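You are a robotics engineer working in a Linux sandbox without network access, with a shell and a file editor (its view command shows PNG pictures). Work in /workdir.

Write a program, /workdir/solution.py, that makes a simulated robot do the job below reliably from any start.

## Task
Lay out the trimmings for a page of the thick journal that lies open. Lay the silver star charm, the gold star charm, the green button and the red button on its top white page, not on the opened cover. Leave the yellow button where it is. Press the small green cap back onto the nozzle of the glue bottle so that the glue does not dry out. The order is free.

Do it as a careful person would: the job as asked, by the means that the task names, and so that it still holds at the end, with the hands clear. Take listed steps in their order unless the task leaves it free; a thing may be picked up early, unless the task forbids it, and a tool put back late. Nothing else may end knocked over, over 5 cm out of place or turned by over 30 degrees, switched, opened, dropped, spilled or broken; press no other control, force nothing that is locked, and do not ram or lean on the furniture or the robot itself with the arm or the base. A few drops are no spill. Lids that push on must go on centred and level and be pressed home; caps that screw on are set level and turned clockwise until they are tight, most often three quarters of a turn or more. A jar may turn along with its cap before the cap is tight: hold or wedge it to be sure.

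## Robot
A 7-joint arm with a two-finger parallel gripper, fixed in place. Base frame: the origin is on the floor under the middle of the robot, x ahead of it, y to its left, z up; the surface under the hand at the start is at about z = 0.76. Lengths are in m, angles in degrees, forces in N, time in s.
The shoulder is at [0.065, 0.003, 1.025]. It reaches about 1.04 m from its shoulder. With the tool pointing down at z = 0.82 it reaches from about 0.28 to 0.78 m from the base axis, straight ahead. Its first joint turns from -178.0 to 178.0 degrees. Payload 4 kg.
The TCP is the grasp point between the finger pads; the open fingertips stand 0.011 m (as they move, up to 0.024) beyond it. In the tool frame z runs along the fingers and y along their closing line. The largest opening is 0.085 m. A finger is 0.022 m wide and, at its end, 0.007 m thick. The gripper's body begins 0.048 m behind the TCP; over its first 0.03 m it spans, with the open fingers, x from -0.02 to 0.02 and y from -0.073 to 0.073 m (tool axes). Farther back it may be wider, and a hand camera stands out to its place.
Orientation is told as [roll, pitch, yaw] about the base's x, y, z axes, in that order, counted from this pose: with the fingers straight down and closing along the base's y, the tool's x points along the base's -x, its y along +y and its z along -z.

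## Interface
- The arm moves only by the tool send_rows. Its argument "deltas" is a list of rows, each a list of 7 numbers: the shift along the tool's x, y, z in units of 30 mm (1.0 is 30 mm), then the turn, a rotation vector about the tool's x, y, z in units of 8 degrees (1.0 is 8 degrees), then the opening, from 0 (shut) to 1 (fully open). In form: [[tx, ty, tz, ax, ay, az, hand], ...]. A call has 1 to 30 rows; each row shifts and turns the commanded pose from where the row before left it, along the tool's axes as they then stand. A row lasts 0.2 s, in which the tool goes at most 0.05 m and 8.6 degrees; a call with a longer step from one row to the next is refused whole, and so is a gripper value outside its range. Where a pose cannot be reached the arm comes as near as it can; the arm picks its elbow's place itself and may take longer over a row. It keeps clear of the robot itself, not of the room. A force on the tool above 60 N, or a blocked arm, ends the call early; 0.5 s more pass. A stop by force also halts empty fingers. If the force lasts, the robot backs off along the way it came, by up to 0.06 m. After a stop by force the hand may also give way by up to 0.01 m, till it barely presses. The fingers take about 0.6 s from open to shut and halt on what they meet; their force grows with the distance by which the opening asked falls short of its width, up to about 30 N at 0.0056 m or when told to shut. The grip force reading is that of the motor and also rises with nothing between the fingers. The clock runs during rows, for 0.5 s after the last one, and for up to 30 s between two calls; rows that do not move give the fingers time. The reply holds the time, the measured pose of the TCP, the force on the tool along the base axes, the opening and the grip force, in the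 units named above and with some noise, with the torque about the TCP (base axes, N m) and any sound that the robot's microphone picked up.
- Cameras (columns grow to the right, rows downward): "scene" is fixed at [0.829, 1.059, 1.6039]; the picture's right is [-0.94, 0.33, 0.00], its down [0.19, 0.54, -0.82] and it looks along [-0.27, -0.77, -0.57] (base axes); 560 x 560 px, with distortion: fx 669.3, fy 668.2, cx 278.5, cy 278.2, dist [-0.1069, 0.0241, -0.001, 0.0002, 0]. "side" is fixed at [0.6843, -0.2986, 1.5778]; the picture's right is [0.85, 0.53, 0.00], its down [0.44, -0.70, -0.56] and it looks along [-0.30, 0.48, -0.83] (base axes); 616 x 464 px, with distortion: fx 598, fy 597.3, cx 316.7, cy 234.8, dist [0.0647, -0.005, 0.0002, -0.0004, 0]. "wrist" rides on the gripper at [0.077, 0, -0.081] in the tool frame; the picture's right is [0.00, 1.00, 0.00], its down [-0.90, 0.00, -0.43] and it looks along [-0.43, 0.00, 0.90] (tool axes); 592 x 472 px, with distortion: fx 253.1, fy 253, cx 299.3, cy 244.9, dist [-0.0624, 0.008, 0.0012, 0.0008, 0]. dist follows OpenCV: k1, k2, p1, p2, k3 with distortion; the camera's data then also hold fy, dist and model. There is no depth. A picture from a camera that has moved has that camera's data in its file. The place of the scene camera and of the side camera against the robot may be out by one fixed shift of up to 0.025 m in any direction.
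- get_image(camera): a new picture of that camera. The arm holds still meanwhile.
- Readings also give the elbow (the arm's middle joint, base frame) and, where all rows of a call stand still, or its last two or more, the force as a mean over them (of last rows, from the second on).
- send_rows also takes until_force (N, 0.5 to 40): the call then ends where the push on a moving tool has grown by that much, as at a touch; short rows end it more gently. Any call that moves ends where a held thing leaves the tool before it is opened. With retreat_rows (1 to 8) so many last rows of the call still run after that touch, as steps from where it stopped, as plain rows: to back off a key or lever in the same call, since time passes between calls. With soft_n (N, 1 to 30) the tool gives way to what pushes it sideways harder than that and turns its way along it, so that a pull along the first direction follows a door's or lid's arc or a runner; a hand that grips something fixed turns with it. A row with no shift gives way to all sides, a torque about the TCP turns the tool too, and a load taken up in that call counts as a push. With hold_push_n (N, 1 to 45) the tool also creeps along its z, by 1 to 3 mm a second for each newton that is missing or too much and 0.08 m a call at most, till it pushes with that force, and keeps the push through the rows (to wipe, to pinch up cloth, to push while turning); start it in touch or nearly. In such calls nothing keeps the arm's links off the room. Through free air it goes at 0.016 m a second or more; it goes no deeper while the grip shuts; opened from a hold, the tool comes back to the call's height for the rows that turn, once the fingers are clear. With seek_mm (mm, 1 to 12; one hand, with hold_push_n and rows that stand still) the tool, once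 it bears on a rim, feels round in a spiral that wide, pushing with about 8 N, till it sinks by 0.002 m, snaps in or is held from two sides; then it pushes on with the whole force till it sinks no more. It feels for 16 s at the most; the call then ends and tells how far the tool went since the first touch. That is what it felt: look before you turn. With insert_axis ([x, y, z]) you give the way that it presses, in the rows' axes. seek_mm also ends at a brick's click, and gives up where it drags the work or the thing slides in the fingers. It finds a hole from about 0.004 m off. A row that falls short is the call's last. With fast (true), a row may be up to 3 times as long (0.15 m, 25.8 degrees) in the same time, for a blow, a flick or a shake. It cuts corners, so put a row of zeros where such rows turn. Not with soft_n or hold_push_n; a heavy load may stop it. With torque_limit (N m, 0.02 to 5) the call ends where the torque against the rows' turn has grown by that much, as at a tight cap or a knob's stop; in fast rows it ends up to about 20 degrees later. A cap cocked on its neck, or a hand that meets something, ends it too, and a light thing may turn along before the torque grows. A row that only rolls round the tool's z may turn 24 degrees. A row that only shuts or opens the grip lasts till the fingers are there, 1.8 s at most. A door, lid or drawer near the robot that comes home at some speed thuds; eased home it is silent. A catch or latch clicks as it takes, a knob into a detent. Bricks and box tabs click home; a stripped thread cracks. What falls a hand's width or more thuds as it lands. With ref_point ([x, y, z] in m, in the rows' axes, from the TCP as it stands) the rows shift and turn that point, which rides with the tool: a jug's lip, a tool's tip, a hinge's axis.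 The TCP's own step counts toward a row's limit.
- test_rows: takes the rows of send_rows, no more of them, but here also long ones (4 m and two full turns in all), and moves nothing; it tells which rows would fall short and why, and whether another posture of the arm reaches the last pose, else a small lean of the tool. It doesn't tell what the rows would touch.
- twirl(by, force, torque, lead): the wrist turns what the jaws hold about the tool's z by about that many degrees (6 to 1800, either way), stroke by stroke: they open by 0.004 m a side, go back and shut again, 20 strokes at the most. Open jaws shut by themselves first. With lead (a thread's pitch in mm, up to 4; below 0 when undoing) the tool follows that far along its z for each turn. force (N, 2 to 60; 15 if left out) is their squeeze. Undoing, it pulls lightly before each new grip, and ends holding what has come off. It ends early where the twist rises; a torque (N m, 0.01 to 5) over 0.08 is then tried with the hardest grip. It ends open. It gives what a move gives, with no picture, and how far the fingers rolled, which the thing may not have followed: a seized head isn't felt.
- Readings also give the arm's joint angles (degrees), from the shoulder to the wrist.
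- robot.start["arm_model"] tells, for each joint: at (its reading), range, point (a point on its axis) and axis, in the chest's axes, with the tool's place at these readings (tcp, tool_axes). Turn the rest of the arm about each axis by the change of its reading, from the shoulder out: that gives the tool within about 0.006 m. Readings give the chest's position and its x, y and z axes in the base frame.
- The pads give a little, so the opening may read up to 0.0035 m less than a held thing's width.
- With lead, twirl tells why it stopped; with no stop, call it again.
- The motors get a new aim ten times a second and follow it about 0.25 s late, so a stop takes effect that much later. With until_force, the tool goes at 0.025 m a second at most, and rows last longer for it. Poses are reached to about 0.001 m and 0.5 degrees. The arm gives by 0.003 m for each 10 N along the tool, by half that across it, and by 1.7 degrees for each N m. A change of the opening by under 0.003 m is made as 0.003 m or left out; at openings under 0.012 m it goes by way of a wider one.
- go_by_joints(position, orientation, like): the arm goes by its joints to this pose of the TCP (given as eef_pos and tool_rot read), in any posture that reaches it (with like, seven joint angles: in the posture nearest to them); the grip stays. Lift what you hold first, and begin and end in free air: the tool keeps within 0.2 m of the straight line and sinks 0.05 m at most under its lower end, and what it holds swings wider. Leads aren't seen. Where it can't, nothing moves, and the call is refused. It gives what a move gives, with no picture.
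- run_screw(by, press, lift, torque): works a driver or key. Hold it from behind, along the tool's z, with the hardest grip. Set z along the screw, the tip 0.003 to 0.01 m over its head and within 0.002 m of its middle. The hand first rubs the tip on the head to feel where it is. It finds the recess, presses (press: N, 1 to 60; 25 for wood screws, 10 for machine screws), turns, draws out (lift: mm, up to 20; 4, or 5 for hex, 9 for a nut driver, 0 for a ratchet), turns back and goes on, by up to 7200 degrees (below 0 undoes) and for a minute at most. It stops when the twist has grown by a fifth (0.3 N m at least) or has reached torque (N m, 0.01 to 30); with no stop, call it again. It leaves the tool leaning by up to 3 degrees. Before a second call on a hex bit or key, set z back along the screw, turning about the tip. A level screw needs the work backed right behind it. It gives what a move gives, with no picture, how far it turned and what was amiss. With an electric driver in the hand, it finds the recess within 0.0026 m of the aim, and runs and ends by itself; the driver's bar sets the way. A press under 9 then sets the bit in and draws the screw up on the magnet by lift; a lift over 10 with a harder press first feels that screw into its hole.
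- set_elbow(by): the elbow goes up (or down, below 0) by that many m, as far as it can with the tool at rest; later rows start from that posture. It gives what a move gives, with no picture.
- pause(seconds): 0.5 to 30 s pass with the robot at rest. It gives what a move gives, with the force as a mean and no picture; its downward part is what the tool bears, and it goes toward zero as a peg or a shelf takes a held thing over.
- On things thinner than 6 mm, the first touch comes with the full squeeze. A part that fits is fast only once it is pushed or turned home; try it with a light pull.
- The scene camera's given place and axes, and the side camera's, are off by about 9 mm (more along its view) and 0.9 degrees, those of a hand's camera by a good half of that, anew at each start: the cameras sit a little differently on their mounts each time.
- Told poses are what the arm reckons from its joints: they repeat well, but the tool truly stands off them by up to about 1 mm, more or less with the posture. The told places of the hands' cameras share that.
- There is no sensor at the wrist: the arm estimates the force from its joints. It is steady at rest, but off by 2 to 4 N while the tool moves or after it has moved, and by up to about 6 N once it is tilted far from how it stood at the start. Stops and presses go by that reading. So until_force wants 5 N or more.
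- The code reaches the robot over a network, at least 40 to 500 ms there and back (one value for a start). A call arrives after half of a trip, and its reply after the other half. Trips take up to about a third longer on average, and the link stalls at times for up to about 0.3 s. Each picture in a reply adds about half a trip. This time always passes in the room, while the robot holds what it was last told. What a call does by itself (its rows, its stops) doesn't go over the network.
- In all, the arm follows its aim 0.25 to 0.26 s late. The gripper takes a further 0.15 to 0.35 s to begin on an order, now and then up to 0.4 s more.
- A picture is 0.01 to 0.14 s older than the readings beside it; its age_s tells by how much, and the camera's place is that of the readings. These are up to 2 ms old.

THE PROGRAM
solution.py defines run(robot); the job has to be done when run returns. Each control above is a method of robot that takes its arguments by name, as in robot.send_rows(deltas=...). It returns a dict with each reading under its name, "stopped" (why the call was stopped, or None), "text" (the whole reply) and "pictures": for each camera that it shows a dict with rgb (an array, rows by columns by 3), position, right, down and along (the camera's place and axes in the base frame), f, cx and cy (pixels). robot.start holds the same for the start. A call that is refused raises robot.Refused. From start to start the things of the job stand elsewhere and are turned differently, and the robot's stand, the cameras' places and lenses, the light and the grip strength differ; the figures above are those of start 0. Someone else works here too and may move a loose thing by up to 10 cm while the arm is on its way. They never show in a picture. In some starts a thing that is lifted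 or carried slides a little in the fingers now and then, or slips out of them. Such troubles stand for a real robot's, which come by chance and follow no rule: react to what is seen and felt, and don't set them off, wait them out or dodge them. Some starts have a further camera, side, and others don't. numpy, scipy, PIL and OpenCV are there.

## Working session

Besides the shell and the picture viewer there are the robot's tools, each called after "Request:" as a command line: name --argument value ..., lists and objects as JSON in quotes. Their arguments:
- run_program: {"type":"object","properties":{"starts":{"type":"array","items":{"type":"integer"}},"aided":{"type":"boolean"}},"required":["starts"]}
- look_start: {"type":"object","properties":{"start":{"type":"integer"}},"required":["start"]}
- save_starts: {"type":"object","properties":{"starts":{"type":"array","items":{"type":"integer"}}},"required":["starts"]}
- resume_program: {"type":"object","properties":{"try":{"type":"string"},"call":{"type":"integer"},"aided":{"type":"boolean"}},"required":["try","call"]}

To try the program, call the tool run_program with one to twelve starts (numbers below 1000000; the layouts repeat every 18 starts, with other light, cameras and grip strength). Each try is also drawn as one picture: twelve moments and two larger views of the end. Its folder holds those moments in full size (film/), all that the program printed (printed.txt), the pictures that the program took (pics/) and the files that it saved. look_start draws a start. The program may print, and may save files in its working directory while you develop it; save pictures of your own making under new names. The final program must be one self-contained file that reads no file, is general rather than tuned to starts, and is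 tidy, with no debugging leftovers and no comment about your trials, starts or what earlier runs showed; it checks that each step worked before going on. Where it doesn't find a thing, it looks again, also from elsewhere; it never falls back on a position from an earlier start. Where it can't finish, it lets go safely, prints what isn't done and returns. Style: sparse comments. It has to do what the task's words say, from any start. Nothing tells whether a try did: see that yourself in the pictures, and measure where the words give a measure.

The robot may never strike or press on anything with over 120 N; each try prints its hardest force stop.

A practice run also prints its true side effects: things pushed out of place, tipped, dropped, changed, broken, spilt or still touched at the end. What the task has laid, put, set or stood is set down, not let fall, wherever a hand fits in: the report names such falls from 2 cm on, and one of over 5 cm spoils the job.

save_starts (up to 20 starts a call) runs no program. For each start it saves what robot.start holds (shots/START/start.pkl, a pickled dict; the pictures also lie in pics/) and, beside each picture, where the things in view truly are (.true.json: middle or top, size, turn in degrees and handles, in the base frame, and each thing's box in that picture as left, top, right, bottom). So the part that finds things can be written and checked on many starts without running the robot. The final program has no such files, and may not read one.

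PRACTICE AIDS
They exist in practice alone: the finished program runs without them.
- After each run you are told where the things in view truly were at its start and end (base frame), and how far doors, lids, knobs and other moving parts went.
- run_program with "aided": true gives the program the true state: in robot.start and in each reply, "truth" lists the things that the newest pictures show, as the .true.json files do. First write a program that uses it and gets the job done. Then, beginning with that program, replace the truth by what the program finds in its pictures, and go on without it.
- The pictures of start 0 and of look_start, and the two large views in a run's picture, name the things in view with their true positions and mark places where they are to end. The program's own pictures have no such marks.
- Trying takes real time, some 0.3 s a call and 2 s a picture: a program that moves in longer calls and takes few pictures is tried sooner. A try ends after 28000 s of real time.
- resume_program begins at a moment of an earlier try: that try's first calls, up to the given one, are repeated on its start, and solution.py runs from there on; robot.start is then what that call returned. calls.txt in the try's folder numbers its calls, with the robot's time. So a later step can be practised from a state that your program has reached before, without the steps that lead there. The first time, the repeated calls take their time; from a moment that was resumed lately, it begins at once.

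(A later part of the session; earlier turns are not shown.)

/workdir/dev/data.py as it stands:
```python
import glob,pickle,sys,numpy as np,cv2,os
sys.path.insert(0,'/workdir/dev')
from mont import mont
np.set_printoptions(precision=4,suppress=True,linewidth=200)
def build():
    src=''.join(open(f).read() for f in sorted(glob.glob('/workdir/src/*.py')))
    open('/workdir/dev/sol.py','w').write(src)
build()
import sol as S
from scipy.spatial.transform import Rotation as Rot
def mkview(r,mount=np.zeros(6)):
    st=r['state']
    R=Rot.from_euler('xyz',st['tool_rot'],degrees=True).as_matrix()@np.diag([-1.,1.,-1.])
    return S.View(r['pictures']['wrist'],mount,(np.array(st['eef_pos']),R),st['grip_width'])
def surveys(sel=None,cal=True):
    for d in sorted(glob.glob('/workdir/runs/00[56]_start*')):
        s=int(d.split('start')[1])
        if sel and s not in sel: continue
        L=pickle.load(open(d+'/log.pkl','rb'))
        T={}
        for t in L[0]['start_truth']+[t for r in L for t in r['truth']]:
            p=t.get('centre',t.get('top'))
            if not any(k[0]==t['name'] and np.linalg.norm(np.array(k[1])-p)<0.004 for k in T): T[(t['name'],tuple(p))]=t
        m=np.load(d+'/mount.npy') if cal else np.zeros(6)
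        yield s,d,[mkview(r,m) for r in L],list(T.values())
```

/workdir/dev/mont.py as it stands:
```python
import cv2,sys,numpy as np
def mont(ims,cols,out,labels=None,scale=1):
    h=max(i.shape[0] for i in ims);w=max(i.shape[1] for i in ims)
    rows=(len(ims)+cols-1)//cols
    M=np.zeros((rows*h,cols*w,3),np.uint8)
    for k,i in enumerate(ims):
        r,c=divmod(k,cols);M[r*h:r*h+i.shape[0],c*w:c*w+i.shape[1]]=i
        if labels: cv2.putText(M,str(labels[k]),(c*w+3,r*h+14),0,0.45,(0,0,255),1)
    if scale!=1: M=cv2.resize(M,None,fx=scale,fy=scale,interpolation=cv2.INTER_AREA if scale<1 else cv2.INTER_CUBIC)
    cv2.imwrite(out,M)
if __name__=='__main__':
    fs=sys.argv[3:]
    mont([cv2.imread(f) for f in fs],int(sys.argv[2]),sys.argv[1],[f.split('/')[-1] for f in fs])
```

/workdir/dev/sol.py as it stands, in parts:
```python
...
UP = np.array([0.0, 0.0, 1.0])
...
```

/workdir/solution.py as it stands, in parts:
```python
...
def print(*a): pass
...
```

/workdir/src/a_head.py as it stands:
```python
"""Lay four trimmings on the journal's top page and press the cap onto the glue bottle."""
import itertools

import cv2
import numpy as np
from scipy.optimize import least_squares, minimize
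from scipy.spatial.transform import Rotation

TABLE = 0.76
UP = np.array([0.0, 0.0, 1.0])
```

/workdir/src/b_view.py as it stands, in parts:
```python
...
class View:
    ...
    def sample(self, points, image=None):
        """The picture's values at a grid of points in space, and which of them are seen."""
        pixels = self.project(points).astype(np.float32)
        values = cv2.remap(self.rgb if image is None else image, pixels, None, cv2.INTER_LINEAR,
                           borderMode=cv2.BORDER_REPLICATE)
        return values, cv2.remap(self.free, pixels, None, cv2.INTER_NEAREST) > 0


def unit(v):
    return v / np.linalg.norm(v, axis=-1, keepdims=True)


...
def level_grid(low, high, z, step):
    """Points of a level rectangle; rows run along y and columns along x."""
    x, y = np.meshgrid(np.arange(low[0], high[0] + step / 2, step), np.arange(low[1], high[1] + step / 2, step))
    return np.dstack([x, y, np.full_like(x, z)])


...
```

```bash
cd /workdir; cat > src/c_flat.py <<'E'


# ---------------------------------------------------------------- stars and buttons

STAR_R, BUTTON_R, WINDOW_R, HALF_THICK = 0.012, 0.0108, 0.0155, 0.002


@functools.lru_cache(None)
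def stencils(step):
    """A round window and the outlines within it: the button first, then the star at each turn."""
    n, fine = 2 * int(WINDOW_R / step) + 1, 8
    turns = np.arange(0, 72, 3 if step < 0.001 else 9)

    def drawn(radii, angles):
        canvas = np.zeros((n * fine, n * fine), np.uint8)
        corners = np.c_[radii * np.cos(angles), radii * np.sin(angles)] / step * fine + (n * fine - 1) / 2
        cv2.fillPoly(canvas, [(corners * 16).round().astype(np.int32)], 255, shift=4)
        return cv2.resize(canvas, (n, n), interpolation=cv2.INTER_AREA).astype(np.float32) / 255

    around, points = np.linspace(0, 2 * np.pi, 60, endpoint=False), np.radians(np.arange(10) * 36.0)
    window = drawn(WINDOW_R, around)
    shapes = [drawn(BUTTON_R, around)]
    shapes += [drawn(np.tile([STAR_R, STAR_R * 0.46], 5), points + np.radians(t)) for t in turns]
    kernels = []
    for shape in shapes:
        shape = cv2.GaussianBlur(shape, (0, 0), max(0.5, 0.0005 / step))
        shape -= (shape * window).sum() / window.sum()
        kernels.append(shape * window / np.sqrt((shape * shape * window).sum()))
    return window, shapes, kernels, turns


def tones(rgb, light=0.45):
    """Lab colours in which brightness counts for less than hue."""
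    lab = cv2.cvtColor(np.float32(rgb) / 255, cv2.COLOR_RGB2Lab)
    return (lab - np.float32([70, 0, 0])) * np.float32([light, 1, 1])


def colour_name(rgb):
    r, g, b = np.asarray(rgb, float) + 4
    if r > 1.35 * g and g - b < 0.3 * (r - b):
        return "red"
    if g > 1.06 * r and g > 1.03 * b:
        return "green"
    return "yellow" if g > 1.2 * b and g - b > 0.6 * (r - b) else "other"


def find_flat(view, low, high, z, step, least):
    """Stars and buttons on a level: where an outline explains the colours in its window."""
    window, shapes, kernels, turns = stencils(step)
    grid = level_grid(np.subtract(low[:2], WINDOW_R), np.add(high[:2], WINDOW_R), z, step)
    rgb, seen = view.sample(grid)
    whole = cv2.filter2D(np.float32(seen), -1, window, borderType=cv2.BORDER_CONSTANT) > 0.93 * window.sum()
    if not whole.any():
        return []
    image = tones(rgb)
    spread = cv2.filter2D(image ** 2, -1, window) - cv2.filter2D(image, -1, window) ** 2 / window.sum()
    spread = spread.sum(2) + 1.5 * window.sum()
    fits = np.array([(cv2.filter2D(image, -1, k) ** 2).sum(2) / spread for k in kernels]) * whole
    best = fits.max(0)
    reach = 2 * int(0.008 / step) + 1
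    found = []
    for row, col in np.argwhere((best >= least) & (best == cv2.dilate(best, np.ones((reach, reach))))):
        which, n = int(fits[:, row, col].argmax()), len(window) // 2
        patch = cv2.getRectSubPix(rgb, (2 * n + 1, 2 * n + 1), (float(col), float(row)))
        inner, outer = patch[shapes[which] > 0.9], patch[(shapes[which] < 0.1) & (window > 0.5)]
        kind = "star" if which else colour_name(inner.mean(0)) + " button"
        found.append(dict(kind=kind, at=grid[row, col].copy(), turn=float(turns[which - 1]), view=view,
                          score=float(best[row, col]), inner=inner.mean(0), outer=outer.mean(0)))
    return found
E
sed -i 's/^import itertools/import functools\nimport itertools/' src/a_head.py
cat > dev/t_flat.py <<'E'
from data import *
import time
ims=[];lab=[];rows=[]
for s,d,V,T in surveys():
    t0=time.time()
    items=[t for t in T if t['name'] in('star charm','button')]
    out=[]
    for t in items:
        c=np.array(t['centre']);ds=[]
        for v in V:
            f=S.find_flat(v,c-0.004,c+0.004,0.762,0.0005,0.1)
            if f:
                f=max(f,key=lambda q:q['score']);f['range']=np.linalg.norm(v.at-c);
                if f['range']<0.47: ds.append(f)
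        good=[f for f in ds if f['score']>0.5]
        e=np.array([f['at'][:2]-c[:2] for f in good])*1000
        print(s,t['name'][:4],' '.join(f"{f['kind'][0]}{f['score']*100:.0f}" for f in ds),'|',e.mean(0).round(1),e.std(0).round(1), [round((f['turn']-t['yaw'])%72) for f in good][:4] if t['name'][0]=='s' else '')
E
cd dev; python3 t_flat.py | head -50
```

```text
18 star s87 s73 s82 s72 s76 | [-1.8 -0.9] [0.4 0.7] [71, 71, 2, 2]
18 butt r94 r89 r92 r71 r89 r32 | [-0.3 -0.8] [0.2 0.6] 
18 butt g93 g33 g94 g89 y68 | [-0.5 -0.7] [0.  0.3] 
18 star s88 s80 s88 s80 s67 | [ 0.1 -1.6] [0.7 0.4] [71, 71, 71, 71]
18 butt y93 y90 y82 y52 y90 y89 y93 | [-0.5 -1.1] [0.3 0.8] 
19 star s82 s87 s80 s85 | [-1.5  1.5] [0.  0.4] [0, 0, 0, 0]
19 butt r92 r88 r90 r93 r91 r90 | [-0.7  0.5] [0.2 0.3] 
19 butt g81 g79 g81 g83 g73 | [-0.6  0.5] [0.2 0. ] 
19 star s79 s80 s88 s78 s82 s80 | [-1.7  0.3] [0.2 0.2] [1, 1, 1, 1]
19 butt y93 y93 y87 y91 y61 y89 y93 | [-0.7  0.4] [0.2 0.5] 
20 star s85 s76 s87 s85 s73 | [-2.   0.7] [0.3 1.3] [0, 0, 0, 0]
20 butt r86 r92 r87 r93 r91 r51 | [-0.8  0.8] [0.5 0.7] 
20 butt o52 g89 g89 g91 | [-0.9  0.9] [0.2 0.4] 
20 star s75 s76 s46 | [-1.  0.] [0.  0.5] [0, 0]
20 butt y90 y90 y87 y92 | [-0.9  1. ] [0.2 0.4] 
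21 star s83 s79 s72 s83 s85 s73 | [-2.   0.5] [0.3 0.6] [0, 0, 0, 0]
21 butt o42 r87 r89 r89 | [-2.  -0.2] [0.4 0.2] 
21 butt g92 g86 g88 g85 | [-2.1 -0.4] [0.4 0.2] 
21 star s83 s75 s77 s78 | [-3.1 -1. ] [0.7 0.4] [0, 0, 0, 0]
21 butt y92 y88 y91 y91 | [-1.9 -0.2] [0.2 0.4] 
22 star s83 s74 s83 s74 | [-1.3 -2.1] [0.3 0.5] [71, 2, 71, 71]
22 butt r92 r92 r91 r69 r90 r91 r93 | [ 0.1 -1. ] [0.3 0.3] 
22 butt g93 g87 g90 g90 g87 g90 | [ 0.  -0.9] [0.  0.4] 
22 star s87 s66 s78 s86 s82 | [-0.2 -0.2] [0.2 0.7] [1, 1, 1, 1]
22 butt y92 y90 y93 y92 y89 s13 | [-0.1 -0.9] [0.2 0.4] 
23 star s85 s81 s69 s86 s71 s81 s71 s78 | [-0.6 -0.6] [0.3 0.8] [1, 1, 1, 1]
23 butt r90 r95 r69 r67 | [-0.1 -0.9] [0.2 0.2] 
23 butt g94 g87 g87 g80 g64 g90 g88 g91 | [-0.4 -1.3] [0.5 0.4] 
23 star s74 s87 s70 | [-1.7 -1.3] [0.2 0.2] [1, 1, 70]
23 butt s13 y92 y91 y92 y84 y90 y89 y90 y94 | [-0.4 -1.3] [0.3 0.6] 
24 star s78 s83 s83 | [-1.7  0.5] [0.5 0.4] [1, 1, 1]
24 butt r90 r90 r91 r94 r91 | [-0.9 -0.7] [0.4 0.2] 
24 butt g93 g88 g73 g48 g81 g37 | [-0.9 -0.7] [0.2 0.6] 
24 star s87 s78 s84 | [0.2 0.2] [0.6 0.2] [71, 2, 71]
24 butt y93 y73 y92 y95 y91 s16 | [-0.9 -0.6] [0.2 0.2] 
25 star s83 s74 s86 s75 s75 s64 s76 | [ 1.2 -1.3] [0.4 0.4] [71, 2, 71, 71]
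25 butt o34 r88 r90 r85 r89 | [0.4 0. ] [0.2 0.4] 
25 butt g92 g89 g87 g91 | [0.3 0. ] [0.3 0. ] 
25 star s76 s79 s88 s91 s82 s55 | [-0.8  0.8] [0.4 0.5] [0, 0, 0, 0]
25 butt y92 y87 y93 y87 y86 | [ 0.1 -0.2] [0.2 0.4] 
26 star s82 s74 s81 | [0.  0.8] [0.4 0.2] [0, 0, 0]
26 butt r90 r90 r92 r89 | [-0.6  0.1] [0.4 0.2] 
26 butt g93 g90 g81 g87 g89 g77 | [-0.8  0.1] [0.3 0.5] 
26 star s89 s82 s91 s81 s82 s81 | [-0.8 -0.7] [0.9 0.4] [1, 1, 1, 1]
26 butt y94 y89 y90 y92 | [-1.1 -0.4] [0.2 0.7] 
27 star s86 s67 s75 s88 s71 s76 | [ 0.6 -0.6] [0.5 0.7] [0, 0, 0, 0]
27 butt r93 r88 r93 r67 r89 r86 r89 r85 | [-0.3  0.5] [0.4 0.3] 
27 butt g93 g87 g93 g93 g83 | [0.1 0.6] [0.2 0.2] 
27 star s83 s77 s78 s88 s84 | [-0.9 -0.4] [0.4 0.4] [2, 2, 71, 71]
27 butt y94 y89 y83 y95 y85 y22 | [0.2 0.6] [0.2 0.2] 
```

```bash
cd /workdir; cat >> src/c_flat.py <<'E'


def meet(sightings, z):
    """The point nearest to the rays of the sightings; their level z holds where the rays don't tell."""
    normal, total = np.outer(UP, UP) * 1e-3, UP * z * 1e-3
    for seen in sightings:
        ray = unit(seen["at"] - seen["view"].at)
        across = (np.eye(3) - np.outer(ray, ray)) * (0.3 / np.linalg.norm(seen["at"] - seen["view"].at)) ** 2
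        normal, total = normal + across, total + across @ seen["at"]
    return np.linalg.solve(normal, total)


def in_sight(view, at, radius=WINDOW_R, farthest=0.47):
    ring = at + radius * np.array([[[1, 0, 0], [-1, 0, 0], [0, 1, 0], [0, -1, 0], [0, 0, 0]]])
    return np.linalg.norm(view.at - at) < farthest and view.sample(ring)[1].all()


def weigh_flat(views, kind, at):
    """Place in space and mean score of a star or button that is thought to lie near `at`."""
    views = [v for v in views if in_sight(v, at)]
    for margin in (0.008, 0.003):
        sightings = []
        for view in views:
            found = [f for f in find_flat(view, at - margin, at + margin, at[2], 0.0006, 0.5) if f["kind"] == kind]
            sightings += sorted(found, key=lambda f: -f["score"])[:1]
        if not sightings:
            return None
        at = meet(sightings, at[2])
    # One view in three may be spoilt by glare or by something in front.
    scores = sorted((f["score"] for f in sightings), reverse=True) + [0.0] * (len(views) - len(sightings))
    best = max(sightings, key=lambda f: f["score"])
    return dict(best, at=at, score=float(np.mean(scores[:max(1, round(len(views) * 0.6))])), votes=len(sightings))


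def search_flat(views, low, high, levels):
    """All stars and buttons that several views agree on, the most certain first."""
    things = []
    for z in levels:
        hints = []
        for view in views:
            near_low, near_high = np.maximum(low, view.at[:2] - 0.33), np.minimum(high, view.at[:2] + 0.33)
            if (near_low < near_high).all():
                hints += [f for f in find_flat(view, near_low, near_high, z, 0.0013, 0.55) if "other" not in f["kind"]]
        tried = []
        for hint in sorted(hints, key=lambda f: -f["score"]):
            alike = [f for f in hints if f["kind"] == hint["kind"] and apart(f["at"], hint["at"]) < 0.008]
            if len(alike) >= min(2, len(views)) and all(apart(hint["at"], t) > 0.012 for t in tried):
                tried.append(hint["at"])
                thing = weigh_flat(views, hint["kind"], np.mean([f["at"] for f in alike], 0))
                if thing and thing["score"] > 0.55 and abs(thing["at"][2] - z) < 0.016:
                    things.append(thing)
    kept = []
    for thing in sorted(things, key=lambda f: -f["score"]):
        if all(apart(thing["at"], k["at"]) > 0.012 for k in kept):
            kept.append(thing)
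    return kept


def apart(a, b):
    return float(np.hypot(a[0] - b[0], a[1] - b[1]))
E
cat > dev/t_flat2.py <<'E'
from data import *
import time
for s,d,V,T in surveys():
    t0=time.time()
    F=S.search_flat(V,np.array([0.2,-0.6]),np.array([0.95,0.7]),[0.762,0.777,0.8,0.824])
    o=[]
    for f in F:
        near=[t for t in T if 'centre' in t and S.apart(t['centre'],f['at'])<0.006 and t['name'] in('star charm','button')]
        o.append(f"{f['kind'][0]}{f['score']*100:.0f}/{f['votes']}/{(f['at'][2]-0.762)*1000:.1f}"+('' if near else '!'+str(f['at'].round(3))))
    print(s,' '.join(o),round(time.time()-t0,1))
E
cd dev; python3 t_flat2.py
```

```text
Still running in the background as job /tmp/bash_jobs.1000/ce5f628ec7a5 (pid 1658).
```

```bash
J=/tmp/bash_jobs.1000/ce5f628ec7a5; cat $J/rc; cat $J/stdout; cat $J/stderr; ps aux | grep t_flat | head -3; ls /workdir/src /workdir/dev
```

```text
0
18 g94/3/-0.1 r92/4/0.1 y91/7/1.1 s88/4/0.4 s80/6/1.3 s78/4/12.0![ 0.612 -0.243  0.774] s62/4/4.9![0.42  0.21  0.767] 44.7
19 y92/7/0.5 r92/6/-0.4 s86/4/0.6 s83/6/0.7 g82/5/0.2 s77/2/11.4![ 0.712 -0.241  0.773] s58/6/4.0![0.52  0.199 0.766] s57/4/12.7![ 0.758 -0.102  0.775] s55/3/13.0![ 0.697 -0.118  0.775] 50.5
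20 y91/4/1.3 r91/6/0.8 g90/3/1.1 s86/5/2.6 s78/4/12.7![ 0.611 -0.192  0.775] s76/2/2.3 s62/4/6.0![ 0.42  -0.104  0.768] s55/2/8.2![ 0.556 -0.52   0.77 ] s55/6/14.1![ 0.658 -0.052  0.776] 50.6
21 y92/4/-0.8 g90/4/0.1 r89/3/-0.3 s83/6/1.1 s81/4/-0.1 s77/4/10.8![ 0.611 -0.243  0.773] s61/5/5.4![ 0.419 -0.081  0.767] s58/4/13.6![ 0.657 -0.103  0.776] s57/5/13.3![ 0.596 -0.119  0.775] 47.9
22 y92/5/0.6 r92/7/0.4 g91/6/0.5 s86/4/2.0 s83/4/0.6 s78/4/12.1![ 0.612 -0.193  0.774] s60/2/6.2![0.366 0.069 0.768] s56/2/9.3![ 0.557 -0.523  0.771] s56/4/9.3![0.557 0.341 0.771] 57.2
23 r92/4/-0.8 y92/8/1.0 g90/8/0.6 s82/8/1.3 s81/3/-0.0 s78/3/12.3![ 0.662 -0.193  0.774] s59/1/-0.0![ 0.611 -0.525  0.762] 48.9
24 y93/5/-0.6 r92/4/-0.2 g87/4/-0.8 s85/3/-0.4 s83/3/0.9 s78/4/11.5![ 0.611 -0.243  0.774] s58/4/4.6![0.419 0.108 0.767] s55/5/7.8![0.556 0.292 0.77 ] 38.7
25 g92/4/-0.3 y91/5/0.6 r89/3/-0.0 s86/6/1.2 s80/7/1.1 s78/2/12.1![ 0.662 -0.192  0.774] s58/5/4.6![ 0.471 -0.046  0.767] s57/3/6.8![0.607 0.342 0.769] s56/1/0.0![ 0.61  -0.524  0.762] s56/7/13.6![ 0.709 -0.052  0.776] s56/8/7.3![0.607 0.199 0.769] 41.7
26 y93/4/-2.2 r91/4/-0.8 g89/6/-0.9 s86/6/-0.8 s82/3/-0.6 s78/4/10.6![ 0.611 -0.142  0.773] s63/1/15.0![ 0.811 -0.389  0.777] s61/5/4.0![ 0.419 -0.062  0.766] 36.3
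27 g93/5/0.1 y91/5/0.4 r90/8/0.4 s85/5/0.4 s82/6/1.3 s78/3/11.8![ 0.662 -0.242  0.774] s60/4/4.5![0.47  0.138 0.767] 38.0
28 y92/7/0.4 r92/3/0.0 g92/7/0.3 s88/4/1.3 s83/6/1.1 s78/3/11.5![ 0.611 -0.192  0.774] s58/1/-0.0![ 0.559 -0.523  0.762] s56/5/13.8![ 0.658 -0.051  0.776] 37.8
29 r92/4/-0.6 y91/4/-0.4 g90/4/-0.1 s86/4/0.7 s84/6/1.0 s77/2/12.6![ 0.663 -0.192  0.775] s62/5/4.1![ 0.471 -0.072  0.766] s56/1/-0.0![ 0.612 -0.524  0.762] s56/7/13.6![ 0.709 -0.052  0.776] 34.5
30 r92/4/0.3 y91/4/0.4 g90/6/0.6 s86/5/0.6 s81/7/1.7 s76/3/11.4![ 0.662 -0.243  0.773] s62/3/5.7![ 0.47  -0.13   0.768] s59/5/13.7![ 0.708 -0.103  0.776] s56/4/14.0![ 0.647 -0.119  0.776] 36.7
31 g93/4/-0.0 y93/5/0.3 r91/3/-0.3 s90/5/0.5 s78/4/0.6 s78/4/12.0![ 0.613 -0.242  0.774] s73/3/60.9![ 0.519 -0.161  0.823] s58/3/3.8![ 0.421 -0.023  0.766] 42.9
32 g93/5/-0.7 r93/4/-0.4 y92/7/0.5 s86/9/0.8 s81/3/0.9 s77/3/11.9![ 0.712 -0.143  0.774] s61/4/2.6![0.521 0.272 0.765] s57/2/7.8![ 0.656 -0.473  0.77 ] s56/4/7.6![0.658 0.392 0.77 ] 41.6
33 y92/5/-0.4 r92/7/-0.4 g90/5/-1.0 s87/6/0.1 s85/5/0.2 s76/2/10.1![ 0.713 -0.242  0.772] s56/4/12.2![ 0.759 -0.102  0.774] 39.8
34 y93/4/0.1 g92/5/-0.6 r89/4/-1.0 s87/5/-0.2 s86/4/1.0 s78/2/11.2![ 0.663 -0.193  0.773] s62/4/4.1![ 0.47  -0.101  0.766] s59/1/-0.0![ 0.611 -0.525  0.762] 40.7
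35 r92/4/-0.1 y92/6/0.9 g91/6/0.5 s85/5/1.1 s84/5/1.9 s78/3/12.5![ 0.662 -0.241  0.774] s58/2/5.1![0.355 0.021 0.767] s56/3/8.4![0.607 0.293 0.77 ] 40.6
agent     1809  0.0  0.0   4320  2668 ?        S    02:43   0:00 grep t_flat
/workdir/dev:
base.py
base2.py
data.py
kin.py
mont.py
sol.py
t_cal.py
t_flat.py
t_flat2.py

/workdir/src:
a_head.py
b_view.py
c_flat.py
```

```bash
cd /workdir; ls; ls src dev runs; cat src/a_head.py src/b_view.py src/c_flat.py
```

```text
dev
m_scene0.png
m_scene1.png
m_scene2.png
m_side0.png
m_side1.png
m_side2.png
m_wrist0.png
m_wrist1.png
m_wrist2.png
pics
runs
shots
solution.py
src
start0
truths.py
v.png
v2.png
dev:
base.py
base2.py
data.py
kin.py
mont.py
sol.py
t_cal.py
t_flat.py
t_flat2.py

runs:
002_start0
003_start1
004_start1
005_start18
005_start19
005_start20
005_start21
005_start22
005_start23
005_start24
005_start25
005_start26
006_start27
006_start28
006_start29
006_start30
006_start31
006_start32
006_start33
006_start34
006_start35

src:
a_head.py
b_view.py
c_flat.py
"""Lay four trimmings on the journal's top page and press the cap onto the glue bottle."""
import functools
import itertools

import cv2
import numpy as np
from scipy.optimize import least_squares, minimize
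from scipy.spatial.transform import Rotation

TABLE = 0.76
UP = np.array([0.0, 0.0, 1.0])


# ---------------------------------------------------------------- pictures

class View:
    """One picture with its camera; `mount` is the shared correction of that camera's place."""

    def __init__(self, picture, mount, tool=None, width=0.085):
        self.rgb = np.ascontiguousarray(picture["rgb"][:, :, :3], np.uint8)
        self.told_at = np.array(picture["position"], float)
        axes = np.array([picture["right"], picture["down"], picture["along"]], float).T
        self.told_axes = Rotation.from_matrix(axes).as_matrix()
        self.focal = np.array([picture["f"], picture.get("fy", picture["f"])], float)
        self.middle = np.array([picture["cx"], picture["cy"]], float)
        self.dist = np.array(picture.get("dist", np.zeros(5)), float)
        self.tool, self.width = tool, width
        self.remount(mount)

    def remount(self, mount):
        self.at = self.told_at + self.told_axes @ mount[:3]
        self.axes = self.told_axes @ Rotation.from_rotvec(mount[3:]).as_matrix()
        self._free = None

    def project(self, points):
        local = (np.asarray(points, float) - self.at) @ self.axes
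        depth = np.maximum(local[..., 2], 1e-6)
        x, y = np.clip(local[..., 0] / depth, -2, 2), np.clip(local[..., 1] / depth, -2, 2)
        k1, k2, p1, p2, k3 = self.dist
        r2 = x * x + y * y
        gain = 1 + r2 * (k1 + r2 * (k2 + r2 * k3))
        bent = np.stack([x * gain + 2 * p1 * x * y + p2 * (r2 + 2 * x * x),
                         y * gain + p1 * (r2 + 2 * y * y) + 2 * p2 * x * y], -1)
        return np.where(local[..., 2:] > 0.01, bent * self.focal + self.middle, -1e4)

    def local_rays(self, pixels):
        flat = (np.asarray(pixels, float).reshape(-1, 1, 2) - self.middle) / self.focal
        flat = cv2.undistortPointsIter(flat, np.eye(3), self.dist, None, None, (3, 30, 1e-9))
        return unit(np.c_[flat.reshape(-1, 2), np.ones(len(flat))])

    def on_level(self, pixels, z):
        rays = self.local_rays(pixels) @ self.axes.T
        return self.at + rays * ((z - self.at[2]) / np.minimum(rays[:, 2], -1e-3))[:, None]

    @property
    def free(self):
        """Where the picture is not covered by the hand."""
        if self._free is None:
            self._free = np.ones(self.rgb.shape[:2], np.uint8)
            if self.tool is not None:
                place, axes = self.tool
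                for corners in finger_boxes(self.width):
                    pixels = self.project(place + corners[corners[:, 2] > -0.2] @ axes.T)
                    cv2.fillConvexPoly(self._free, cv2.convexHull(pixels.round().astype(np.int32)), 0)
                self._free = cv2.erode(self._free, np.ones((5, 5), np.uint8))
        return self._free

    def sample(self, points, image=None):
        """The picture's values at a grid of points in space, and which of them are seen."""
        pixels = self.project(points).astype(np.float32)
        values = cv2.remap(self.rgb if image is None else image, pixels, None, cv2.INTER_LINEAR,
                           borderMode=cv2.BORDER_REPLICATE)
        return values, cv2.remap(self.free, pixels, None, cv2.INTER_NEAREST) > 0


def unit(v):
    return v / np.linalg.norm(v, axis=-1, keepdims=True)


def box(xs, ys, zs):
    return np.array(list(itertools.product(xs, ys, zs)), float)


def tip_reach(width):
    """How far the fingertips stand beyond the TCP."""
    return float(np.interp(width, [0.02, 0.034, 0.051, 0.07, 0.085], [0.024, 0.0231, 0.0208, 0.0165, 0.011]))


def finger_boxes(width):
    """Convex pieces that enclose the fingers and their links, in the tool frame."""
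    tip, half = tip_reach(width), width / 2
    pieces = [box((-0.03, 0.03), (-0.04, 0.04), (-0.075, -0.06))]
    for side in (-1, 1):
        pad = box((-0.011, 0.011), (half, half + 0.0075), (tip, tip - 0.038))
        back = np.r_[box((-0.008, 0.008), (half + 0.007, half + 0.013), (tip - 0.008,)),
                     box((-0.014, 0.014), (half, half + 0.021), (tip - 0.04,))]
        links = np.r_[box((-0.02, 0.02), (half + 0.001, half + 0.023), (tip - 0.04,)),
                      box((-0.02, 0.02), (half - 0.001,), (tip - 0.052,)),
                      box((-0.02, 0.02), (0.006, 0.058 + half * 0.35), (-0.05, -0.07))]
        pieces += [p * (1, side, 1) for p in (pad, back, links)]
    return pieces


def level_grid(low, high, z, step):
    """Points of a level rectangle; rows run along y and columns along x."""
    x, y = np.meshgrid(np.arange(low[0], high[0] + step / 2, step), np.arange(low[1], high[1] + step / 2, step))
    return np.dstack([x, y, np.full_like(x, z)])


def calibrate(views):
    """The wrist camera's mount, from making the rays to matched features meet."""
    sift = cv2.SIFT_create(900, contrastThreshold=0.02)
    features = []
    for view in views:
        mask = cv2.erode(view.free, np.ones((15, 15), np.uint8))
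        keys, marks = sift.detectAndCompute(cv2.cvtColor(view.rgb, cv2.COLOR_RGB2GRAY), mask)
        if len(keys) > 10:
            # SIFT's doubled first octave shifts its points by a quarter pixel.
            features.append((view, view.local_rays(cv2.KeyPoint_convert(keys) - 0.25), marks))
    pairs = []
    for (a, rays_a, marks_a), (b, rays_b, marks_b) in itertools.combinations(features, 2):
        if not 0.05 < np.linalg.norm(a.at - b.at) < 0.45:
            continue
        found = [(m.queryIdx, m.trainIdx) for m, n in cv2.BFMatcher().knnMatch(marks_a, marks_b, k=2)
                 if m.distance < 0.75 * n.distance]
        if len(found) >= 10:
            i, j = np.array(found).T
            pairs.append((a, b, rays_a[i], rays_b[j]))

    def misses(mount, pair):
        a, b, rays_a, rays_b = pair
        turn = Rotation.from_rotvec(mount[3:]).as_matrix()
        u, v = rays_a @ (a.told_axes @ turn).T, rays_b @ (b.told_axes @ turn).T
        base = b.told_at - a.told_at + (b.told_axes - a.told_axes) @ mount[:3]
        across = np.cross(base, v)
        slope = np.hypot(np.linalg.norm(across, axis=1), np.linalg.norm(np.cross(base, u), axis=1))
        return (u * across).sum(1) / slope * a.focal[0]

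    mount = np.zeros(6)
    for gate, scale in ((14, 3.0), (4, 1.0), (2, 0.5)):
        kept = [(a, b, u[good], v[good]) for a, b, u, v in pairs
                for good in [np.abs(misses(mount, (a, b, u, v))) < gate] if good.sum() >= 8]
        if len(kept) < 6:
            return None

        def residuals(m):
            soft = [scale * np.arctan(misses(m, p) / scale) * min(1, 40 / len(p[2])) ** 0.5 for p in kept]
            return np.concatenate(soft + [m[:3] / 0.008, m[3:] / 0.015])

        mount = least_squares(residuals, mount, x_scale=0.002).x
    return mount


# ---------------------------------------------------------------- stars and buttons

STAR_R, BUTTON_R, WINDOW_R, HALF_THICK = 0.012, 0.0108, 0.0155, 0.002


@functools.lru_cache(None)
def stencils(step):
    """A round window and the outlines within it: the button first, then the star at each turn."""
    n, fine = 2 * int(WINDOW_R / step) + 1, 8
    turns = np.arange(0, 72, 3 if step < 0.001 else 9)

    def drawn(radii, angles):
        canvas = np.zeros((n * fine, n * fine), np.uint8)
        corners = np.c_[radii * np.cos(angles), radii * np.sin(angles)] / step * fine + (n * fine - 1) / 2
        cv2.fillPoly(canvas, [(corners * 16).round().astype(np.int32)], 255, shift=4)
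        return cv2.resize(canvas, (n, n), interpolation=cv2.INTER_AREA).astype(np.float32) / 255

    around, points = np.linspace(0, 2 * np.pi, 60, endpoint=False), np.radians(np.arange(10) * 36.0)
    window = drawn(WINDOW_R, around)
    shapes = [drawn(BUTTON_R, around)]
    shapes += [drawn(np.tile([STAR_R, STAR_R * 0.46], 5), points + np.radians(t)) for t in turns]
    kernels = []
    for shape in shapes:
        shape = cv2.GaussianBlur(shape, (0, 0), max(0.5, 0.0005 / step))
        shape -= (shape * window).sum() / window.sum()
        kernels.append(shape * window / np.sqrt((shape * shape * window).sum()))
    return window, shapes, kernels, turns


def tones(rgb, light=0.45):
    """Lab colours in which brightness counts for less than hue."""
    lab = cv2.cvtColor(np.float32(rgb) / 255, cv2.COLOR_RGB2Lab)
    return (lab - np.float32([70, 0, 0])) * np.float32([light, 1, 1])


def colour_name(rgb):
    r, g, b = np.asarray(rgb, float) + 4
    if r > 1.35 * g and g - b < 0.3 * (r - b):
        return "red"
    if g > 1.06 * r and g > 1.03 * b:
        return "green"
    return "yellow" if g > 1.2 * b and g - b > 0.6 * (r - b) else "other"


def find_flat(view, low, high, z, step, least):
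    """Stars and buttons on a level: where an outline explains the colours in its window."""
    window, shapes, kernels, turns = stencils(step)
    grid = level_grid(np.subtract(low[:2], WINDOW_R), np.add(high[:2], WINDOW_R), z, step)
    rgb, seen = view.sample(grid)
    whole = cv2.filter2D(np.float32(seen), -1, window, borderType=cv2.BORDER_CONSTANT) > 0.93 * window.sum()
    if not whole.any():
        return []
    image = tones(rgb)
    spread = cv2.filter2D(image ** 2, -1, window) - cv2.filter2D(image, -1, window) ** 2 / window.sum()
    spread = spread.sum(2) + 1.5 * window.sum()
    fits = np.array([(cv2.filter2D(image, -1, k) ** 2).sum(2) / spread for k in kernels]) * whole
    best = fits.max(0)
    reach = 2 * int(0.008 / step) + 1
    found = []
    for row, col in np.argwhere((best >= least) & (best == cv2.dilate(best, np.ones((reach, reach))))):
        which, n = int(fits[:, row, col].argmax()), len(window) // 2
        patch = cv2.getRectSubPix(rgb, (2 * n + 1, 2 * n + 1), (float(col), float(row)))
        inner, outer = patch[shapes[which] > 0.9], patch[(shapes[which] < 0.1) & (window > 0.5)]
        kind = "star" if which else colour_name(inner.mean(0)) + " button"
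        found.append(dict(kind=kind, at=grid[row, col].copy(), turn=float(turns[which - 1]), view=view,
                          score=float(best[row, col]), inner=inner.mean(0), outer=outer.mean(0)))
    return found


def meet(sightings, z):
    """The point nearest to the rays of the sightings; their level z holds where the rays don't tell."""
    normal, total = np.outer(UP, UP) * 1e-3, UP * z * 1e-3
    for seen in sightings:
        ray = unit(seen["at"] - seen["view"].at)
        across = (np.eye(3) - np.outer(ray, ray)) * (0.3 / np.linalg.norm(seen["at"] - seen["view"].at)) ** 2
        normal, total = normal + across, total + across @ seen["at"]
    return np.linalg.solve(normal, total)


def in_sight(view, at, radius=WINDOW_R, farthest=0.47):
    ring = at + radius * np.array([[[1, 0, 0], [-1, 0, 0], [0, 1, 0], [0, -1, 0], [0, 0, 0]]])
    return np.linalg.norm(view.at - at) < farthest and view.sample(ring)[1].all()


def weigh_flat(views, kind, at):
    """Place in space and mean score of a star or button that is thought to lie near `at`."""
    views = [v for v in views if in_sight(v, at)]
    for margin in (0.008, 0.003):
        sightings = []
        for view in views:
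            found = [f for f in find_flat(view, at - margin, at + margin, at[2], 0.0006, 0.5) if f["kind"] == kind]
            sightings += sorted(found, key=lambda f: -f["score"])[:1]
        if not sightings:
            return None
        at = meet(sightings, at[2])
    # One view in three may be spoilt by glare or by something in front.
    scores = sorted((f["score"] for f in sightings), reverse=True) + [0.0] * (len(views) - len(sightings))
    best = max(sightings, key=lambda f: f["score"])
    return dict(best, at=at, score=float(np.mean(scores[:max(1, round(len(views) * 0.6))])), votes=len(sightings))


def search_flat(views, low, high, levels):
    """All stars and buttons that several views agree on, the most certain first."""
    things = []
    for z in levels:
        hints = []
        for view in views:
            near_low, near_high = np.maximum(low, view.at[:2] - 0.33), np.minimum(high, view.at[:2] + 0.33)
            if (near_low < near_high).all():
                hints += [f for f in find_flat(view, near_low, near_high, z, 0.0013, 0.55) if "other" not in f["kind"]]
        tried = []
        for hint in sorted(hints, key=lambda f: -f["score"]):
            alike = [f for f in hints if f["kind"] == hint["kind"] and apart(f["at"], hint["at"]) < 0.008]
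            if len(alike) >= min(2, len(views)) and all(apart(hint["at"], t) > 0.012 for t in tried):
                tried.append(hint["at"])
                thing = weigh_flat(views, hint["kind"], np.mean([f["at"] for f in alike], 0))
                if thing and thing["score"] > 0.55 and abs(thing["at"][2] - z) < 0.016:
                    things.append(thing)
    kept = []
    for thing in sorted(things, key=lambda f: -f["score"]):
        if all(apart(thing["at"], k["at"]) > 0.012 for k in kept):
            kept.append(thing)
    return kept


def apart(a, b):
    return float(np.hypot(a[0] - b[0], a[1] - b[1]))
```

```bash
cd /workdir; cat dev/data.py dev/base2.py dev/kin.py; cat solution.py | tail -50; cat dev/t_flat2.py
```

```text
import glob,pickle,sys,numpy as np,cv2,os
sys.path.insert(0,'/workdir/dev')
from mont import mont
np.set_printoptions(precision=4,suppress=True,linewidth=200)
def build():
    src=''.join(open(f).read() for f in sorted(glob.glob('/workdir/src/*.py')))
    open('/workdir/dev/sol.py','w').write(src)
build()
import sol as S
from scipy.spatial.transform import Rotation as Rot
def mkview(r,mount=np.zeros(6)):
    st=r['state']
    R=Rot.from_euler('xyz',st['tool_rot'],degrees=True).as_matrix()@np.diag([-1.,1.,-1.])
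    return S.View(r['pictures']['wrist'],mount,(np.array(st['eef_pos']),R),st['grip_width'])
def surveys(sel=None,cal=True):
    for d in sorted(glob.glob('/workdir/runs/00[56]_start*')):
        s=int(d.split('start')[1])
        if sel and s not in sel: continue
        L=pickle.load(open(d+'/log.pkl','rb'))
        T={}
        for t in L[0]['start_truth']+[t for r in L for t in r['truth']]:
            p=t.get('centre',t.get('top'))
            if not any(k[0]==t['name'] and np.linalg.norm(np.array(k[1])-p)<0.004 for k in T): T[(t['name'],tuple(p))]=t
        m=np.load(d+'/mount.npy') if cal else np.zeros(6)
        yield s,d,[mkview(r,m) for r in L],list(T.values())
import numpy as np, cv2, pickle, time
from scipy.spatial.transform import Rotation as Rot
def orient(turn,lean=(0,0)):
    z=Rot.from_euler('z',turn,degrees=True).as_matrix()@np.diag([1.,-1.,-1.])
    return Rot.from_rotvec([lean[1],-lean[0],0],degrees=True).as_matrix()@z
class Arm:
    def __init__(s,robot):
        s.r=robot; s.last=robot.start; s.grip=1.0; s.log=[]
    @property
    def p(s): return np.array(s.last['eef_pos'])
    @property
    def R(s): return Rot.from_euler('xyz',s.last['tool_rot'],degrees=True).as_matrix()@np.diag([-1.,1.,-1.])
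    def joints(s,p,turn):
        q1=np.degrees(np.arctan2(p[1],p[0]-0.06))
        s.last=s.r.go_by_joints(position=list(p),orientation=[0,0,(turn+360)%360-180],like=[q1,20,0,85,0,75,turn-q1])
        s.turn=turn;s.lean=np.zeros(2)
        print('joints',s.p,s.last['joint angles'],s.last['time'],s.last['stopped'])
    def move(s,p,turn=None,lean=None,grip=None,step=0.045,**k):
        if grip is not None: s.grip=grip
        turn=s.turn if turn is None else turn; lean=s.lean if lean is None else np.array(lean,float)
        p=np.array(p,float);p0=s.p
        n=max(1,int(np.ceil(max(np.linalg.norm(p-p0)/step,(abs(turn-s.turn)+np.linalg.norm(lean-s.lean))/7.5))))
        R=s.R;rows=[]
        for i in range(1,n+1):
            Rn=orient(s.turn+(turn-s.turn)*i/n,s.lean+(lean-s.lean)*i/n)
            rows.append([float(x) for x in [*(R.T@(p-p0)/n/0.03),*Rot.from_matrix(R.T@Rn).as_rotvec(degrees=True)/8,s.grip]]);R=Rn
        for i in range(0,n,30): s.last=s.r.send_rows(deltas=rows[i:i+30],**k)
        s.turn,s.lean=turn,lean
        print('move',np.round(p,4),turn,'err',np.round((s.p-p)*1000,1),s.last['joint angles'],'t',s.last['time'],s.last['stopped'])
    def look(s,cam='wrist',tag=''):
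        r=s.r.get_image(camera=cam); r['tag']=tag; r['state']={k:v for k,v in s.last.items() if k not in('pictures','truth')}; s.log.append(r); return r
    def save(s): pickle.dump(s.log,open('log.pkl','wb'))
import numpy as np
from scipy.spatial.transform import Rotation as Rot
class Kin:
    def __init__(s,start):
        m=start['arm_model']
        s.at=np.radians(m['at']); s.pt=np.array(m['point'])+start['chest position']; s.ax=np.array(m['axis']); s.ax/=np.linalg.norm(s.ax,axis=1)[:,None]
        s.tcp=np.array(m['tcp'])+start['chest position']; s.R=np.array(m['tool_axes']).T; s.lim=np.array(m['range'])
    def fk(s,q):
        R=np.eye(3);t=np.zeros(3);P=[];A=[]
        for a,p,d in zip(s.ax,s.pt,np.radians(q)-s.at):
            P.append(R@p+t);A.append(R@a)
            Q=Rot.from_rotvec(a*d).as_matrix()
            t=R@(p-Q@p)+t;R=R@Q
        return R@s.tcp+t,R@s.R,np.array(P),np.array(A)
import numpy as np, cv2, pickle, time
from scipy.spatial.transform import Rotation as Rot
def orient(turn,lean=(0,0)):
    z=Rot.from_euler('z',turn,degrees=True).as_matrix()@np.diag([1.,-1.,-1.])
    return Rot.from_rotvec([lean[1],-lean[0],0],degrees=True).as_matrix()@z
class Arm:
    def __init__(s,robot):
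        s.r=robot; s.last=robot.start; s.grip=1.0; s.log=[]
    @property
    def p(s): return np.array(s.last['eef_pos'])
    @property
    def R(s): return Rot.from_euler('xyz',s.last['tool_rot'],degrees=True).as_matrix()@np.diag([-1.,1.,-1.])
    def joints(s,p,turn):
        q1=np.degrees(np.arctan2(p[1],p[0]-0.06))
        s.last=s.r.go_by_joints(position=list(p),orientation=[0,0,(turn+360)%360-180],like=[q1,20,0,85,0,75,turn-q1])
        s.turn=turn;s.lean=np.zeros(2)
        print('joints',s.p,s.last['joint angles'],s.last['time'],s.last['stopped'])
    def move(s,p,turn=None,lean=None,grip=None,step=0.045,**k):
        if grip is not None: s.grip=grip
        turn=s.turn if turn is None else turn; lean=s.lean if lean is None else np.array(lean,float)
        p=np.array(p,float);p0=s.p
        n=max(1,int(np.ceil(max(np.linalg.norm(p-p0)/step,(abs(turn-s.turn)+np.linalg.norm(lean-s.lean))/7.5))))
        R=s.R;rows=[]
        for i in range(1,n+1):
            Rn=orient(s.turn+(turn-s.turn)*i/n,s.lean+(lean-s.lean)*i/n)
            rows.append([float(x) for x in [*(R.T@(p-p0)/n/0.03),*Rot.from_matrix(R.T@Rn).as_rotvec(degrees=True)/8,s.grip]]);R=Rn
        for i in range(0,n,30): s.last=s.r.send_rows(deltas=rows[i:i+30],**k)
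        s.turn,s.lean=turn,lean
        print('move',np.round(p,4),turn,'err',np.round((s.p-p)*1000,1),s.last['joint angles'],'t',s.last['time'],s.last['stopped'])
    def look(s,cam='wrist',tag=''):
        r=s.r.get_image(camera=cam); r['tag']=tag; r['state']={k:v for k,v in s.last.items() if k not in('pictures','truth')}; s.log.append(r); return r
    def save(s): pickle.dump(s.log,open('log.pkl','wb'))
def print(*a): pass
def run(robot):
    a=Arm(robot)
    a.joints([0.5,0.1,1.08],0)
    for x,y,turn,lean in [(0.5,0.3,-90,(0,0)),(0.5,0.05,-90,(0,0)),(0.5,-0.2,-90,(0,0)),(0.46,-0.36,-90,(0,0)),(0.46,-0.2,0,(0,0)),(0.5,-0.2,90,(0,0)),(0.5,0.05,90,(0,0)),(0.5,0.3,90,(0,0)),(0.44,0.48,90,(0,0)),(0.46,0.3,0,(25,0)),
            (0.7,0.15,0,(25,0)),(0.68,0.2,90,(8,0)),(0.68,0.1,-90,(8,0))]:
        a.move([x,y,1.02],turn,lean); a.look(tag='survey')
    a.log[0]['start_truth']=robot.start['truth']
    a.save()
from data import *
import time
for s,d,V,T in surveys():
    t0=time.time()
    F=S.search_flat(V,np.array([0.2,-0.6]),np.array([0.95,0.7]),[0.762,0.777,0.8,0.824])
    o=[]
    for f in F:
        near=[t for t in T if 'centre' in t and S.apart(t['centre'],f['at'])<0.006 and t['name'] in('star charm','button')]
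        o.append(f"{f['kind'][0]}{f['score']*100:.0f}/{f['votes']}/{(f['at'][2]-0.762)*1000:.1f}"+('' if near else '!'+str(f['at'].round(3))))
    print(s,' '.join(o),round(time.time()-t0,1))
```

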